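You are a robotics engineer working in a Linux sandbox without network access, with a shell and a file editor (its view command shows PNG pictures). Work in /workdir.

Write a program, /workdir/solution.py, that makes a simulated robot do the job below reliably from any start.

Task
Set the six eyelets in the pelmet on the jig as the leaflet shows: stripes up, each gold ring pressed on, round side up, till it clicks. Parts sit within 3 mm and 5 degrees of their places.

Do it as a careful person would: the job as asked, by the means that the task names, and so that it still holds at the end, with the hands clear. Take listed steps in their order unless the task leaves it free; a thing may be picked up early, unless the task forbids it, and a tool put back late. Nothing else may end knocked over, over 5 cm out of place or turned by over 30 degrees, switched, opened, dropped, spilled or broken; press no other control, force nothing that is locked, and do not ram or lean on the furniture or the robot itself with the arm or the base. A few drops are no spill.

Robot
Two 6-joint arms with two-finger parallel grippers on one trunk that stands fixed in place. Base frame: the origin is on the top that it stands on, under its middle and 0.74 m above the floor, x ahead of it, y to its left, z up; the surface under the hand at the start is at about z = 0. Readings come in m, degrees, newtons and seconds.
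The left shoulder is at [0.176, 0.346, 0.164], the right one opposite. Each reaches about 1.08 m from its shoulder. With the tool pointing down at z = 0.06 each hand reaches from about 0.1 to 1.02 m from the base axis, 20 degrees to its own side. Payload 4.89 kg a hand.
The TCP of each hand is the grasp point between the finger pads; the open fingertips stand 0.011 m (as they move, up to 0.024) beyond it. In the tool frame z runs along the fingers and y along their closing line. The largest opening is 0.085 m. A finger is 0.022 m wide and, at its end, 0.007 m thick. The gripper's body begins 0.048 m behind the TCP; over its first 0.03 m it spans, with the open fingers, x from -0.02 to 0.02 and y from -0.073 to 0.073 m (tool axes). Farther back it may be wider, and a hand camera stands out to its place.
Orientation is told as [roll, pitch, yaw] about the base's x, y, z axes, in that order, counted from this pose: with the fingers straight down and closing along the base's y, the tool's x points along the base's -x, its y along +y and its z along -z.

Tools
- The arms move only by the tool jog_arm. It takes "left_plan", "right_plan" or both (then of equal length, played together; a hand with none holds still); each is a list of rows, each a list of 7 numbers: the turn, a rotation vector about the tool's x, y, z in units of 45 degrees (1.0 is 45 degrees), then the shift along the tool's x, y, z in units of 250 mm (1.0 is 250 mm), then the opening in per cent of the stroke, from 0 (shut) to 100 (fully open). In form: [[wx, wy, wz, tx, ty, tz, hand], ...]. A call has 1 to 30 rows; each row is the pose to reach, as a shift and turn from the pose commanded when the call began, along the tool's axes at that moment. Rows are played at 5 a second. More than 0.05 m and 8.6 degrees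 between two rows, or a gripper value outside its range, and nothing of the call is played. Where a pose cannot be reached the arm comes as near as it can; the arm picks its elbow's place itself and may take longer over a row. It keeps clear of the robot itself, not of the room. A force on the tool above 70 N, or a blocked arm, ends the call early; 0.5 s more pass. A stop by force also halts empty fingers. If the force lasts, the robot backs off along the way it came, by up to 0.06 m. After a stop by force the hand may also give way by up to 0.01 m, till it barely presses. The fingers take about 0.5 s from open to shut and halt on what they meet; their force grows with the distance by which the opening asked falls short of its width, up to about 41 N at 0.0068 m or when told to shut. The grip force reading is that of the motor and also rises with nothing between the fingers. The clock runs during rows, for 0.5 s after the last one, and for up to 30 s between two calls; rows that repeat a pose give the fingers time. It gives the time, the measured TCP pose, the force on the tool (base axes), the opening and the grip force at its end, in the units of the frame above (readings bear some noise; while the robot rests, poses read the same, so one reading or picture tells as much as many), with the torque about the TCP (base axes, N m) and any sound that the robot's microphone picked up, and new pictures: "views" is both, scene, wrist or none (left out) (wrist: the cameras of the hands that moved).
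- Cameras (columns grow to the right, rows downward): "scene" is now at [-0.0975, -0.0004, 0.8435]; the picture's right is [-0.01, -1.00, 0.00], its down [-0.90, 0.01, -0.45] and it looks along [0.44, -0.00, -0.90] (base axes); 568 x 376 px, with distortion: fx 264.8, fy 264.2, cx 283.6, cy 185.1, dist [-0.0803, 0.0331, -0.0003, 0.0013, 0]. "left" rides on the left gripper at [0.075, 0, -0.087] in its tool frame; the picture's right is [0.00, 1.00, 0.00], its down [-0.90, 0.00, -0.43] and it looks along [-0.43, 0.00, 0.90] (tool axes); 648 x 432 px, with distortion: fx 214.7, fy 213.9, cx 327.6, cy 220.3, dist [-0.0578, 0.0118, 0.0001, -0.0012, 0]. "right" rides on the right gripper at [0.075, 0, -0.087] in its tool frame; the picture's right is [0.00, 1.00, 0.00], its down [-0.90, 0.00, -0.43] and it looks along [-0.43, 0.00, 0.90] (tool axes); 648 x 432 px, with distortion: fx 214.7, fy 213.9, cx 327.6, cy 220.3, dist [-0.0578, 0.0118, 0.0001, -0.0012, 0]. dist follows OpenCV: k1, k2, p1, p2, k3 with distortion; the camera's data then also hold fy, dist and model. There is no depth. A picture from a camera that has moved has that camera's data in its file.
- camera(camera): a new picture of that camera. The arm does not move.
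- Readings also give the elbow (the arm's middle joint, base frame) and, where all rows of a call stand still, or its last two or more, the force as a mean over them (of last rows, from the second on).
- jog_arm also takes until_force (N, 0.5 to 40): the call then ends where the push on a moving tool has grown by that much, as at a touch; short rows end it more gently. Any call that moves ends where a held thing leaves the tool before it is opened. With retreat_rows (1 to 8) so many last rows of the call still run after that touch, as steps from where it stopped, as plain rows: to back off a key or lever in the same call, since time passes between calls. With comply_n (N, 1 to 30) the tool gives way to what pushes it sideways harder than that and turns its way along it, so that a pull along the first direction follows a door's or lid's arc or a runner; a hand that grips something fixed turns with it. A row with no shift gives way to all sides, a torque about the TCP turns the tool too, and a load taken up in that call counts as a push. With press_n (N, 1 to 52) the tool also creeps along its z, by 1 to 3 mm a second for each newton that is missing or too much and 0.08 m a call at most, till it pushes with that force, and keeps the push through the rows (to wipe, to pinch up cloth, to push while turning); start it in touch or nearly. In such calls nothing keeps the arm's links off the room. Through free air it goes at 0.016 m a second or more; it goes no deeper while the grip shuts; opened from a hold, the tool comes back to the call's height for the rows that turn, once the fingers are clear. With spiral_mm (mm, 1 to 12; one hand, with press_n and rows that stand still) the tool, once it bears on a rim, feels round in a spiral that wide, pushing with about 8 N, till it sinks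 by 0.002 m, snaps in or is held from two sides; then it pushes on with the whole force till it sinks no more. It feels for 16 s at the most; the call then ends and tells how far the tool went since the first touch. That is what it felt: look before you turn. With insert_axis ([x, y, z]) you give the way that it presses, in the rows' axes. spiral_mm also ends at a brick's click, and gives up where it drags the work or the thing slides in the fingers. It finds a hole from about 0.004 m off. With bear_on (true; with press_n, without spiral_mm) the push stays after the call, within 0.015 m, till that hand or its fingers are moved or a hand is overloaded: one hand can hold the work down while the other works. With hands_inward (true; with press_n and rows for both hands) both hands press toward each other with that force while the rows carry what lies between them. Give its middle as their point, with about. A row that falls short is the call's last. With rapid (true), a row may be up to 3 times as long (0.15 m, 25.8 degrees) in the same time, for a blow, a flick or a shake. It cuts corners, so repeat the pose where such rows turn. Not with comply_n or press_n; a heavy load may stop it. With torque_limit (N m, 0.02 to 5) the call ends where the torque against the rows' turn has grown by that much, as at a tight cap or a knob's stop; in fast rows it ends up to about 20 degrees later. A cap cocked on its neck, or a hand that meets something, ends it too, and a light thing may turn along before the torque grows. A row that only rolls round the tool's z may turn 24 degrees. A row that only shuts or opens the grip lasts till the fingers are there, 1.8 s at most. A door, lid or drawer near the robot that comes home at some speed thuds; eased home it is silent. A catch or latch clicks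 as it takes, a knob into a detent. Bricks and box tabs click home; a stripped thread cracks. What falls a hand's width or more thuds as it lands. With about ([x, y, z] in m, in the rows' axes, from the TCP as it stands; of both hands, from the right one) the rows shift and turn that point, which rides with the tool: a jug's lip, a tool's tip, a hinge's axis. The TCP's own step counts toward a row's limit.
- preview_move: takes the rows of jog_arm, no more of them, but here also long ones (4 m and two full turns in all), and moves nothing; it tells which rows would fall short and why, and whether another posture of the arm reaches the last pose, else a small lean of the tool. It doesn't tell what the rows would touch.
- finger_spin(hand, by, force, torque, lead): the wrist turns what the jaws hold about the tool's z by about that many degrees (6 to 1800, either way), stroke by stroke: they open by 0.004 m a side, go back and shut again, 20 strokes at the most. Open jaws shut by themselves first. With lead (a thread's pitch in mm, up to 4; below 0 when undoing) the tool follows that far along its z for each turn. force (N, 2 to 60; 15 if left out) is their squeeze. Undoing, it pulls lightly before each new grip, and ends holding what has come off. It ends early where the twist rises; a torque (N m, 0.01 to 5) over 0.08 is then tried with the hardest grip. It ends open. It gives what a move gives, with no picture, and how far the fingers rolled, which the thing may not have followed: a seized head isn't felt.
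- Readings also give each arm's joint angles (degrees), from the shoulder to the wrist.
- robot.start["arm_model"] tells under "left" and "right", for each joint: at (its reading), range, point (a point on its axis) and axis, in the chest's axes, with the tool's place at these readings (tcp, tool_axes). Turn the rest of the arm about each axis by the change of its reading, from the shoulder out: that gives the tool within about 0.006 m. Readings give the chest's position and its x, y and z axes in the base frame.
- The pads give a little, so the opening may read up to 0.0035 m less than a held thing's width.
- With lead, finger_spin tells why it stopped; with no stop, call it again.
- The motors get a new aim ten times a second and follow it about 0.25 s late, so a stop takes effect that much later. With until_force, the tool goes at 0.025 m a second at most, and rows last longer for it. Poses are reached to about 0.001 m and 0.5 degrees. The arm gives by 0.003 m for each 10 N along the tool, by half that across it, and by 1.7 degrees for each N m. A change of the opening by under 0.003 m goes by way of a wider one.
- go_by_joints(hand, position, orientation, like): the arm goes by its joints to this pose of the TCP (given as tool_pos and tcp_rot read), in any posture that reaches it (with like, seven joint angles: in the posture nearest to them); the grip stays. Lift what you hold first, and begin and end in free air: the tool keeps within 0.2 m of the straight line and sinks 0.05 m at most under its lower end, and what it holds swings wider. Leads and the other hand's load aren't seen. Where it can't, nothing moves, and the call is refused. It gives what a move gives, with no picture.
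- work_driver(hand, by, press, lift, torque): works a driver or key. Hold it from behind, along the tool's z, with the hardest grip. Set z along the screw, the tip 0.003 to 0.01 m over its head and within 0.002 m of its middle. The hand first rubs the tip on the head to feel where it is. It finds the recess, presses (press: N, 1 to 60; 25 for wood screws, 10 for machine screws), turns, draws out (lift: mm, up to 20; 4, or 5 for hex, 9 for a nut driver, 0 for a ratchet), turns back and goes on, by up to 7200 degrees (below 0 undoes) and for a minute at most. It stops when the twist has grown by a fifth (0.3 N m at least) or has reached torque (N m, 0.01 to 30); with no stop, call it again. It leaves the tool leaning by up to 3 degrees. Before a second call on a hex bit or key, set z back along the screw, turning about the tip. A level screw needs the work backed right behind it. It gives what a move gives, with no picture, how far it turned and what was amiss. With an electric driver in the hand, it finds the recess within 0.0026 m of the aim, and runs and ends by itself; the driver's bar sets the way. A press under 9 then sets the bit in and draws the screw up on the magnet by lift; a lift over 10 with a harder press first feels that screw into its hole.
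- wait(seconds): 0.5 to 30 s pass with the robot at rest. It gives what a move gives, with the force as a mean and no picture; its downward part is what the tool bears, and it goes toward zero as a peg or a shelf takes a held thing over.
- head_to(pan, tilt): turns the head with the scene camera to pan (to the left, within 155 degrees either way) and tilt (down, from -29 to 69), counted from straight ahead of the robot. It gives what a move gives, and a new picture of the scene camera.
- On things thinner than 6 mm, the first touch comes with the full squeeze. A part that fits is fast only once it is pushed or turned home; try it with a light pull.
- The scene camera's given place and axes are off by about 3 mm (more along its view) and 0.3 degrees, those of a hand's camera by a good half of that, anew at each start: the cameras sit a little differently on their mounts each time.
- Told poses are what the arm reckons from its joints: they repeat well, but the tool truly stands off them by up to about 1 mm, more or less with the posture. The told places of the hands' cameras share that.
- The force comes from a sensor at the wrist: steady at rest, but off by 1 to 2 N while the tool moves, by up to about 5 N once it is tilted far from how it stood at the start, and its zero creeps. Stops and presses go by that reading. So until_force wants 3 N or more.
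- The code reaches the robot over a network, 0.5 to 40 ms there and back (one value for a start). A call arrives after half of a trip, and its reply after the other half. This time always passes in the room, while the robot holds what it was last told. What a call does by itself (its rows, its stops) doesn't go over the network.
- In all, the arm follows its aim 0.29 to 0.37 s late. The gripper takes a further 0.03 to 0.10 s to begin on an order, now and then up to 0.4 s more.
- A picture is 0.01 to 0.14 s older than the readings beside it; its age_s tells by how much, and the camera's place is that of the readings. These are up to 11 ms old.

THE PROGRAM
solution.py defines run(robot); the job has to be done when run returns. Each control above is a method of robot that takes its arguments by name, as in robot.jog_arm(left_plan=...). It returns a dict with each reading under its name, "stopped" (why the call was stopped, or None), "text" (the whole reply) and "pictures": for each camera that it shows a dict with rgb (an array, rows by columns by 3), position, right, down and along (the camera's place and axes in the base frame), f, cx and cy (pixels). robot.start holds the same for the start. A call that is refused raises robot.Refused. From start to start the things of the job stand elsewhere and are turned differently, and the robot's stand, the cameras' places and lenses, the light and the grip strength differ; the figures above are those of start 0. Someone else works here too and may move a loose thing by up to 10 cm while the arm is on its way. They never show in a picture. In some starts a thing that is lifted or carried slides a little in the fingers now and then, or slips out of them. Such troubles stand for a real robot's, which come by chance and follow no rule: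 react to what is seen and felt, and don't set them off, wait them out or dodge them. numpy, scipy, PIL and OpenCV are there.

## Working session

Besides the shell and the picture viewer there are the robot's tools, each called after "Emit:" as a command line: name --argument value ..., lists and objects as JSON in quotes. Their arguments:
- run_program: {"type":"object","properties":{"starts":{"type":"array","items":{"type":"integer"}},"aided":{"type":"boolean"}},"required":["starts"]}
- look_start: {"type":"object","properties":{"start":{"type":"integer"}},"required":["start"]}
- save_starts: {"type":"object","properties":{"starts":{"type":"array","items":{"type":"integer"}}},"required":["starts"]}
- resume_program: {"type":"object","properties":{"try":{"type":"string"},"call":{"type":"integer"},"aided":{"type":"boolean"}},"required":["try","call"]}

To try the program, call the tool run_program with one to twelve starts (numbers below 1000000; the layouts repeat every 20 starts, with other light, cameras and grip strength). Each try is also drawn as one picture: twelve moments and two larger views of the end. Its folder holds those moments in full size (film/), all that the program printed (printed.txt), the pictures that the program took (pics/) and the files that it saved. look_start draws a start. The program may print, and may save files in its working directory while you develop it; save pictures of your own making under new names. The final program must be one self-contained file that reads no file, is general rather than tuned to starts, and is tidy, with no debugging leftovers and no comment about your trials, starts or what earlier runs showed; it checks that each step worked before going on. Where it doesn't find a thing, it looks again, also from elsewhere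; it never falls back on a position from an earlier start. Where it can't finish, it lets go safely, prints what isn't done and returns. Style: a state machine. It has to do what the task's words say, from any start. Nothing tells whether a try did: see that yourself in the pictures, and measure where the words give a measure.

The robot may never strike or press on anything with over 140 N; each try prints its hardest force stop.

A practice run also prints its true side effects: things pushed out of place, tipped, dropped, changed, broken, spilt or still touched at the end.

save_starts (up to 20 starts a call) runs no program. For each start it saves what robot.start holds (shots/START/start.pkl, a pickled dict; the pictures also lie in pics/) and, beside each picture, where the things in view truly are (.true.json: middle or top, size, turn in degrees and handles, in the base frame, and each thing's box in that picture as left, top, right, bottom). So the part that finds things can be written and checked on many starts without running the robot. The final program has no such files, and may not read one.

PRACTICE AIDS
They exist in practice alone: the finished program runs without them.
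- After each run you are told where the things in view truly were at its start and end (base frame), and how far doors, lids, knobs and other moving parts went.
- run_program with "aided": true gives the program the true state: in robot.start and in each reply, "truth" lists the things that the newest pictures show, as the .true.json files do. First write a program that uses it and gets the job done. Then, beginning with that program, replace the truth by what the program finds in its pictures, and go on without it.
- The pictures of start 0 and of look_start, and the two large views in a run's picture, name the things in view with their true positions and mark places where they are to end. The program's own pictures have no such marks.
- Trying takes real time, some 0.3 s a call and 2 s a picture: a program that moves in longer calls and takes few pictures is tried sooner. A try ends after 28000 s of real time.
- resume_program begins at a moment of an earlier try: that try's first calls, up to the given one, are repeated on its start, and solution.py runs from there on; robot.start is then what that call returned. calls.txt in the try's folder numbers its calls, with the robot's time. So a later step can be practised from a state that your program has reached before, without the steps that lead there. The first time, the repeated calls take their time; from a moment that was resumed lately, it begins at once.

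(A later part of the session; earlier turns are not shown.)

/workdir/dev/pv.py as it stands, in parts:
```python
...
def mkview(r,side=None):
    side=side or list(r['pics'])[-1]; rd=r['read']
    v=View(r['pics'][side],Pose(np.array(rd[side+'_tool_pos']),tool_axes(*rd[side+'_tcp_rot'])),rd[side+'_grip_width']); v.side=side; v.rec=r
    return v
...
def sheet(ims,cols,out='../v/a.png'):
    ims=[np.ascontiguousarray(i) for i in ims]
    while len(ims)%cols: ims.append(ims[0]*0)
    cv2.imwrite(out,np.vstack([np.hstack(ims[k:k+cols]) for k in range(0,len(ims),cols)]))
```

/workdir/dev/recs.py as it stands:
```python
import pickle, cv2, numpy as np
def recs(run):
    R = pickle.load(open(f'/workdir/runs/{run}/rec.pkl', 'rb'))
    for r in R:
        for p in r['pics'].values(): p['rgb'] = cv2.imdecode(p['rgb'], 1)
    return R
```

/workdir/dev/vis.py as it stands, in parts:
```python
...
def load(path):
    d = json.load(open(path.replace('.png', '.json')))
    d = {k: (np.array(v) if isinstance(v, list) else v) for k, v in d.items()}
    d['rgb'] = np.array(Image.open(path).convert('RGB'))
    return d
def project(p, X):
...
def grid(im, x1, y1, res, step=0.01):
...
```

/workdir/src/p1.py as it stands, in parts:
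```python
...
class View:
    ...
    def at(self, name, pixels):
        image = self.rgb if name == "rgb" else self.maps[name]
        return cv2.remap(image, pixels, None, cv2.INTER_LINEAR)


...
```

View /workdir/v/a.png

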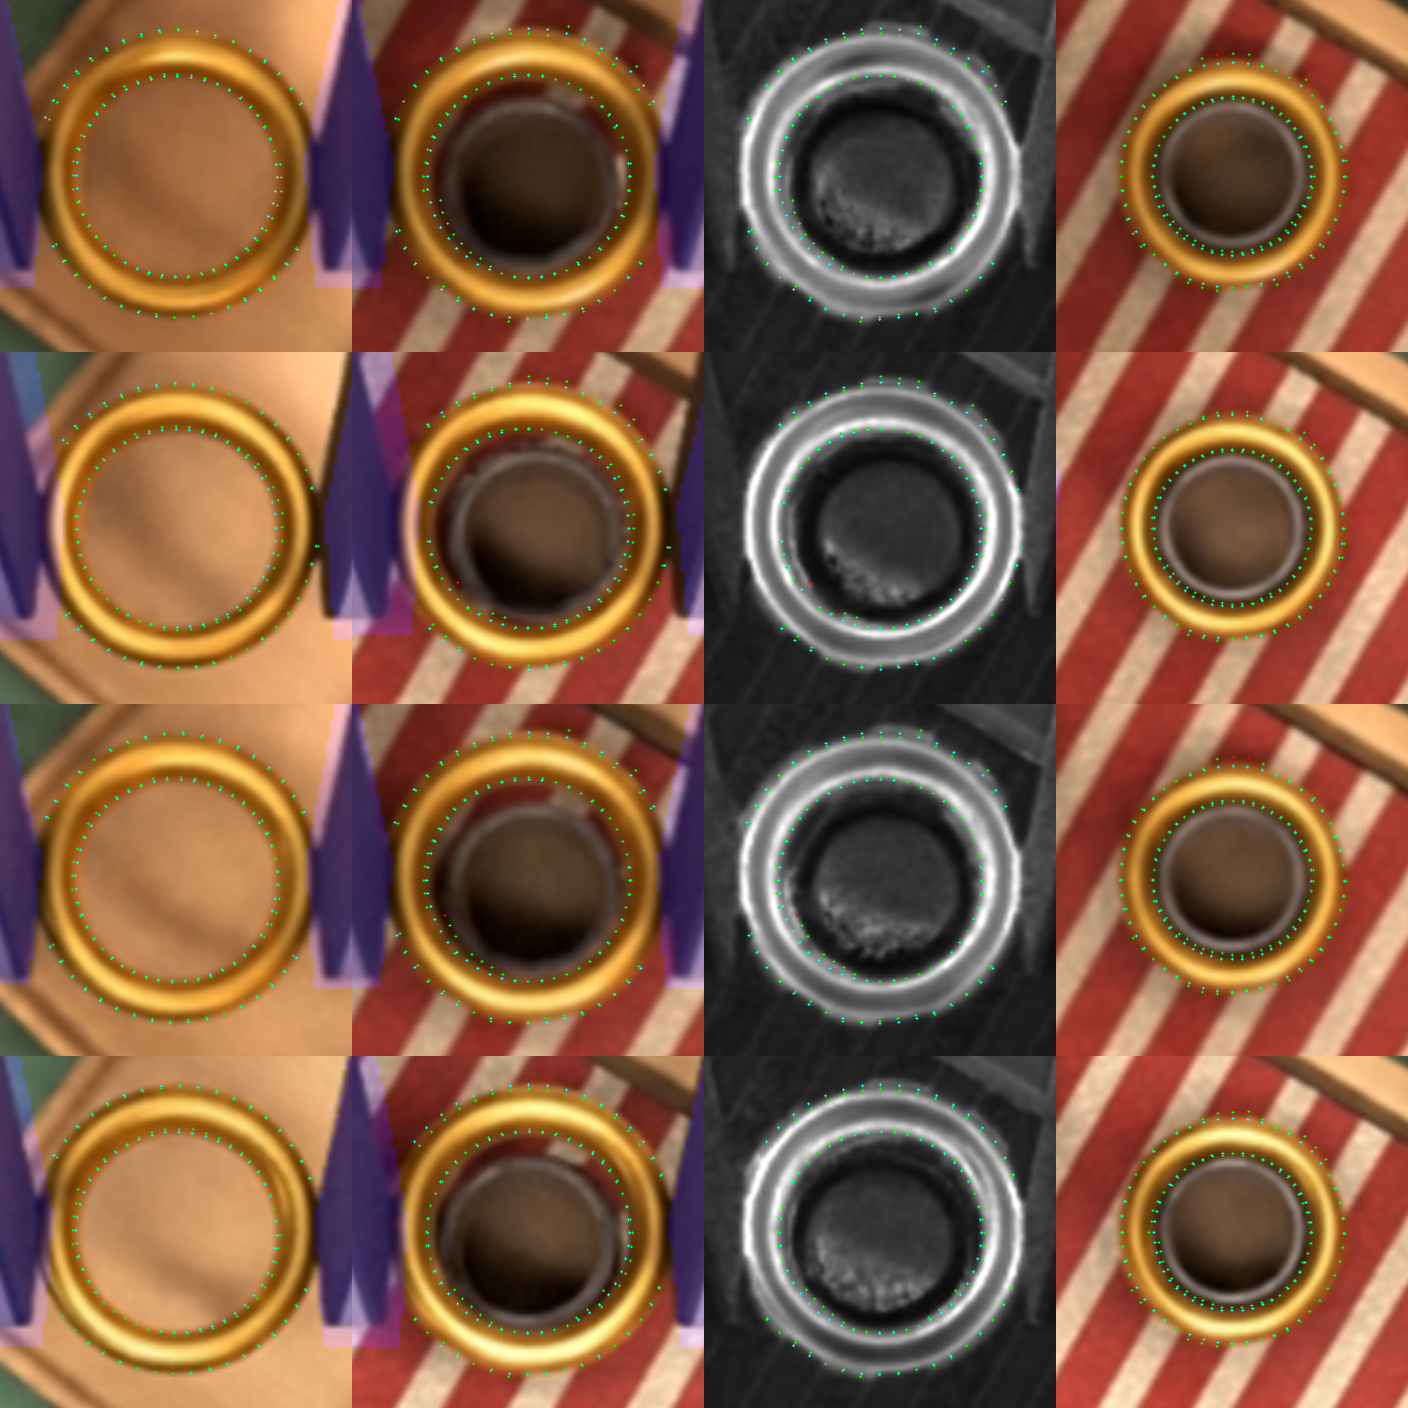

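```bash
cd /workdir/dev; cat > t12.py <<'E'
from pv import *
import pickle,json,glob
for s in range(20):
    d=pickle.load(open(f'../shots/{s}/start.pkl','rb'))
    T={}
    for f in glob.glob(f'../shots/{s}/pics/*.true.json'):
        for t in json.load(open(f))['things']: T[t['name']]=t
    if s==0:
        print(d.keys()); print(d['arm_model']['left'].keys() if isinstance(d['arm_model']['left'],dict) else d['arm_model']['left']); print(str(d['arm_model']['left'])[:600]); print([(k,t['centre'],t['size']) for k,t in T.items()])
    L=T.get('leaflet',{})
    print(s,d['left_tool_pos'],d['left_tcp_rot'],d['right_tool_pos'],d['right_tcp_rot'],L.get('centre'),L.get('yaw'))
M=pickle.load(open('mounts.pkl','rb'))
import vis
R=recs('011_start0'); ims=[]
for i,y0 in ((13,.15),(55,-.75)):
    v=mkview(R[i]); X,Y=np.meshgrid(np.arange(.55,0,-.001),np.arange(y0+.6,y0,-.001),indexing='ij')
    ims.append(vis.grid(np.clip(v.at('rgb',v.project(np.stack([X,Y,X*0],-1))),0,255).astype(np.uint8)[...,::-1],.55,y0+.6,.001,.05))
sheet(ims,2)
E
python t12.py; grep -n "heard" -m3 -r ../runs/011_start0/printed.txt
```

```text
dict_keys(['stopped', 'text', 't', 'left_tool_pos', 'left_tcp_rot', 'left_contact_force', 'left_wrist_torque', 'left_grip_width', 'left_finger_force', 'left_joint angles', 'left_elbow', 'right_tool_pos', 'right_tcp_rot', 'right_contact_force', 'right_wrist_torque', 'right_grip_width', 'right_finger_force', 'right_joint angles', 'right_elbow', 'chest position', 'chest axes', 'head pan, tilt', 'pictures', 'arm_model'])
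dict_keys(['at', 'range', 'point', 'axis', 'slides', 'tcp', 'tool_axes'])
{'at': [-57.37, -32.11, 0.0, 117.6, 85.53, 89.99, -57.4], 'range': [[-170.0, 170.0], [-95.0, 112.0], [0.0, 0.0], [2.0, 164.0], [-66.0, 273.0], [-170.0, 170.0], [-175.0, 175.0]], 'point': [[0.06, 0.42, 0.0], [0.1762, 0.3456, 0.0], [0.1762, 0.3456, 0.0], [-0.0559, 0.226, 0.36], [0.1548, 0.5551, 0.3909], [0.2617, 0.4866, 0.3909], [0.3157, 0.5708, 0.2909]], 'axis': [[0.0, 0.0, -1.0], [-0.8421, 0.5393, 0.0], [0.0, 0.0, 0.0], [-0.8421, 0.5393, 0.0], [0.8421, -0.5393, 0.0], [0.5393, 0.8421, 0.0007], [-0.0005, -0.0006, 1.0]], 'slides': [False, False, False, False, False, False, False], 'tcp': [0.3158,
[('buckram strip', [0.414, 0.277, 0.025], [0.416, 0.06, 0.002]), ('striped pelmet', [0.409, -0.215, 0.026], [0.42, 0.121, 0.003]), ('eyelet collar', [0.272, 0.301, 0.014], [0.044, 0.044, 0.018]), ('eyelet ring', [0.275, -0.452, 0.009], [0.044, 0.044, 0.008]), ('leaflet', [0.595, 0.045, 0.133], [0.42, 0.193, 0.265]), ('pelmet rest', [0.41, -0.215, 0.012], [0.4, 0.1, 0.024]), ('back ring tray', [0.234, 0.374, 0.005], [0.225, 0.15, 0.009])]
0 [0.3158, 0.5709, 0.313] [0.0, 0.0, 0.0] [0.5522, -0.0981, 0.3113] [0.0, 0.0, 0.1] [0.595, 0.045, 0.133] -92.0
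1 [0.5234, 0.3429, 0.3265] [0.0, 0.0, 0.0] [0.5367, -0.1634, 0.2547] [0.0, 0.0, 0.0] [0.588, 0.05, 0.133] -90.0
2 [0.6048, 0.4609, 0.3253] [0.0, 0.0, 0.0] [0.5441, -0.1383, 0.277] [-0.1, 0.0, 0.0] [0.585, 0.028, 0.133] -89.0
3 [0.4934, 0.2666, 0.2844] [0.0, 0.0, 0.0] [0.5491, -0.1134, 0.3236] [0.0, 0.0, 0.0] [0.611, -0.033, 0.133] -89.0
4 [0.5015, 0.4121, 0.349] [0.0, 0.0, 0.0] [0.3845, -0.0533, 0.3379] [0.0, 0.0, 0.0] [0.607, 0.018, 0.133] -93.0
5 [0.2971, 0.5688, 0.2934] [0.0, 0.0, -0.1] [0.534, -0.1732, 0.3203] [0.0, 0.0, 0.0] [0.61, 0.014, 0.133] -87.0
6 [0.5741, 0.3057, 0.2435] [0.0, 0.1, 0.1] [0.5567, -0.0715, 0.3033] [0.1, -0.1, 0.0] [0.597, 0.032, 0.133] -86.0
7 [0.3018, 0.5717, 0.3077] [0.0, 0.0, 0.2] [0.6501, -0.2022, 0.2787] [0.0, 0.0, 0.0] [0.612, -0.015, 0.133] -89.0
8 [0.6359, 0.4249, 0.2784] [0.0, 0.0, 0.0] [0.5476, -0.1237, 0.2536] [0.0, 0.0, 0.0] [0.597, 0.017, 0.133] -91.0
9 [0.583, 0.47, 0.3281] [0.0, 0.0, 0.0] [0.5339, -0.1722, 0.2554] [0.0, 0.0, 0.0] [0.605, -0.039, 0.133] -90.0
10 [0.6214, 0.3922, 0.3336] [0.0, 0.0, 0.1] [0.5523, -0.0955, 0.3035] [0.0, 0.0, 0.0] [0.62, 0.059, 0.133] -89.0
11 [0.3094, 0.5662, 0.2968] [0.0, 0.1, -0.1] [0.549, -0.1142, 0.2484] [-0.1, 0.0, 0.0] [0.605, 0.051, 0.133] -95.0
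12 [0.5592, 0.293, 0.2866] [-0.1, -0.2, 0.0] [0.5541, -0.0876, 0.2707] [0.0, 0.0, 0.0] [0.61, 0.016, 0.133] -93.0
13 [0.6359, 0.4149, 0.2775] [-0.1, 0.1, 0.2] [0.5512, -0.1058, 0.3268] [0.0, 0.0, 0.0] [0.593, -0.059, 0.133] -87.0
14 [0.2931, 0.5673, 0.3338] [0.0, 0.1, 0.0] [0.5548, -0.0815, 0.3137] [0.0, 0.0, 0.0] [0.617, -0.036, 0.133] -90.0
15 [0.523, 0.3962, 0.3326] [0.0, 0.0, 0.0] [0.384, -0.057, 0.3483] [0.0, 0.0, 0.0] [0.597, 0.054, 0.133] -94.0
16 [0.2926, 0.5717, 0.2565] [0.0, 0.0, 0.0] [0.3714, -0.1124, 0.3436] [0.0, 0.0, 0.0] None None
17 [0.5863, 0.3939, 0.3229] [0.0, 0.0, 0.0] [0.5431, -0.1413, 0.3028] [0.1, 0.0, -0.1] [0.606, 0.054, 0.133] -90.0
18 [0.2873, 0.5723, 0.2878] [0.0, 0.0, 0.0] [0.5455, -0.1306, 0.2685] [0.0, 0.0, 0.1] [0.613, 0.032, 0.133] -89.0
19 [0.4355, 0.3534, 0.3396] [0.1, -0.1, -0.1] [0.3839, -0.0579, 0.3466] [0.0, 0.0, 0.0] [0.616, 0.05, 0.133] -91.0
33:  !! call 119 t 198.1 ['heard: snap']
38:  !! call 128 t 215.5 ['heard: snap']
43:  !! call 137 t 232.8 ['heard: snap']
```

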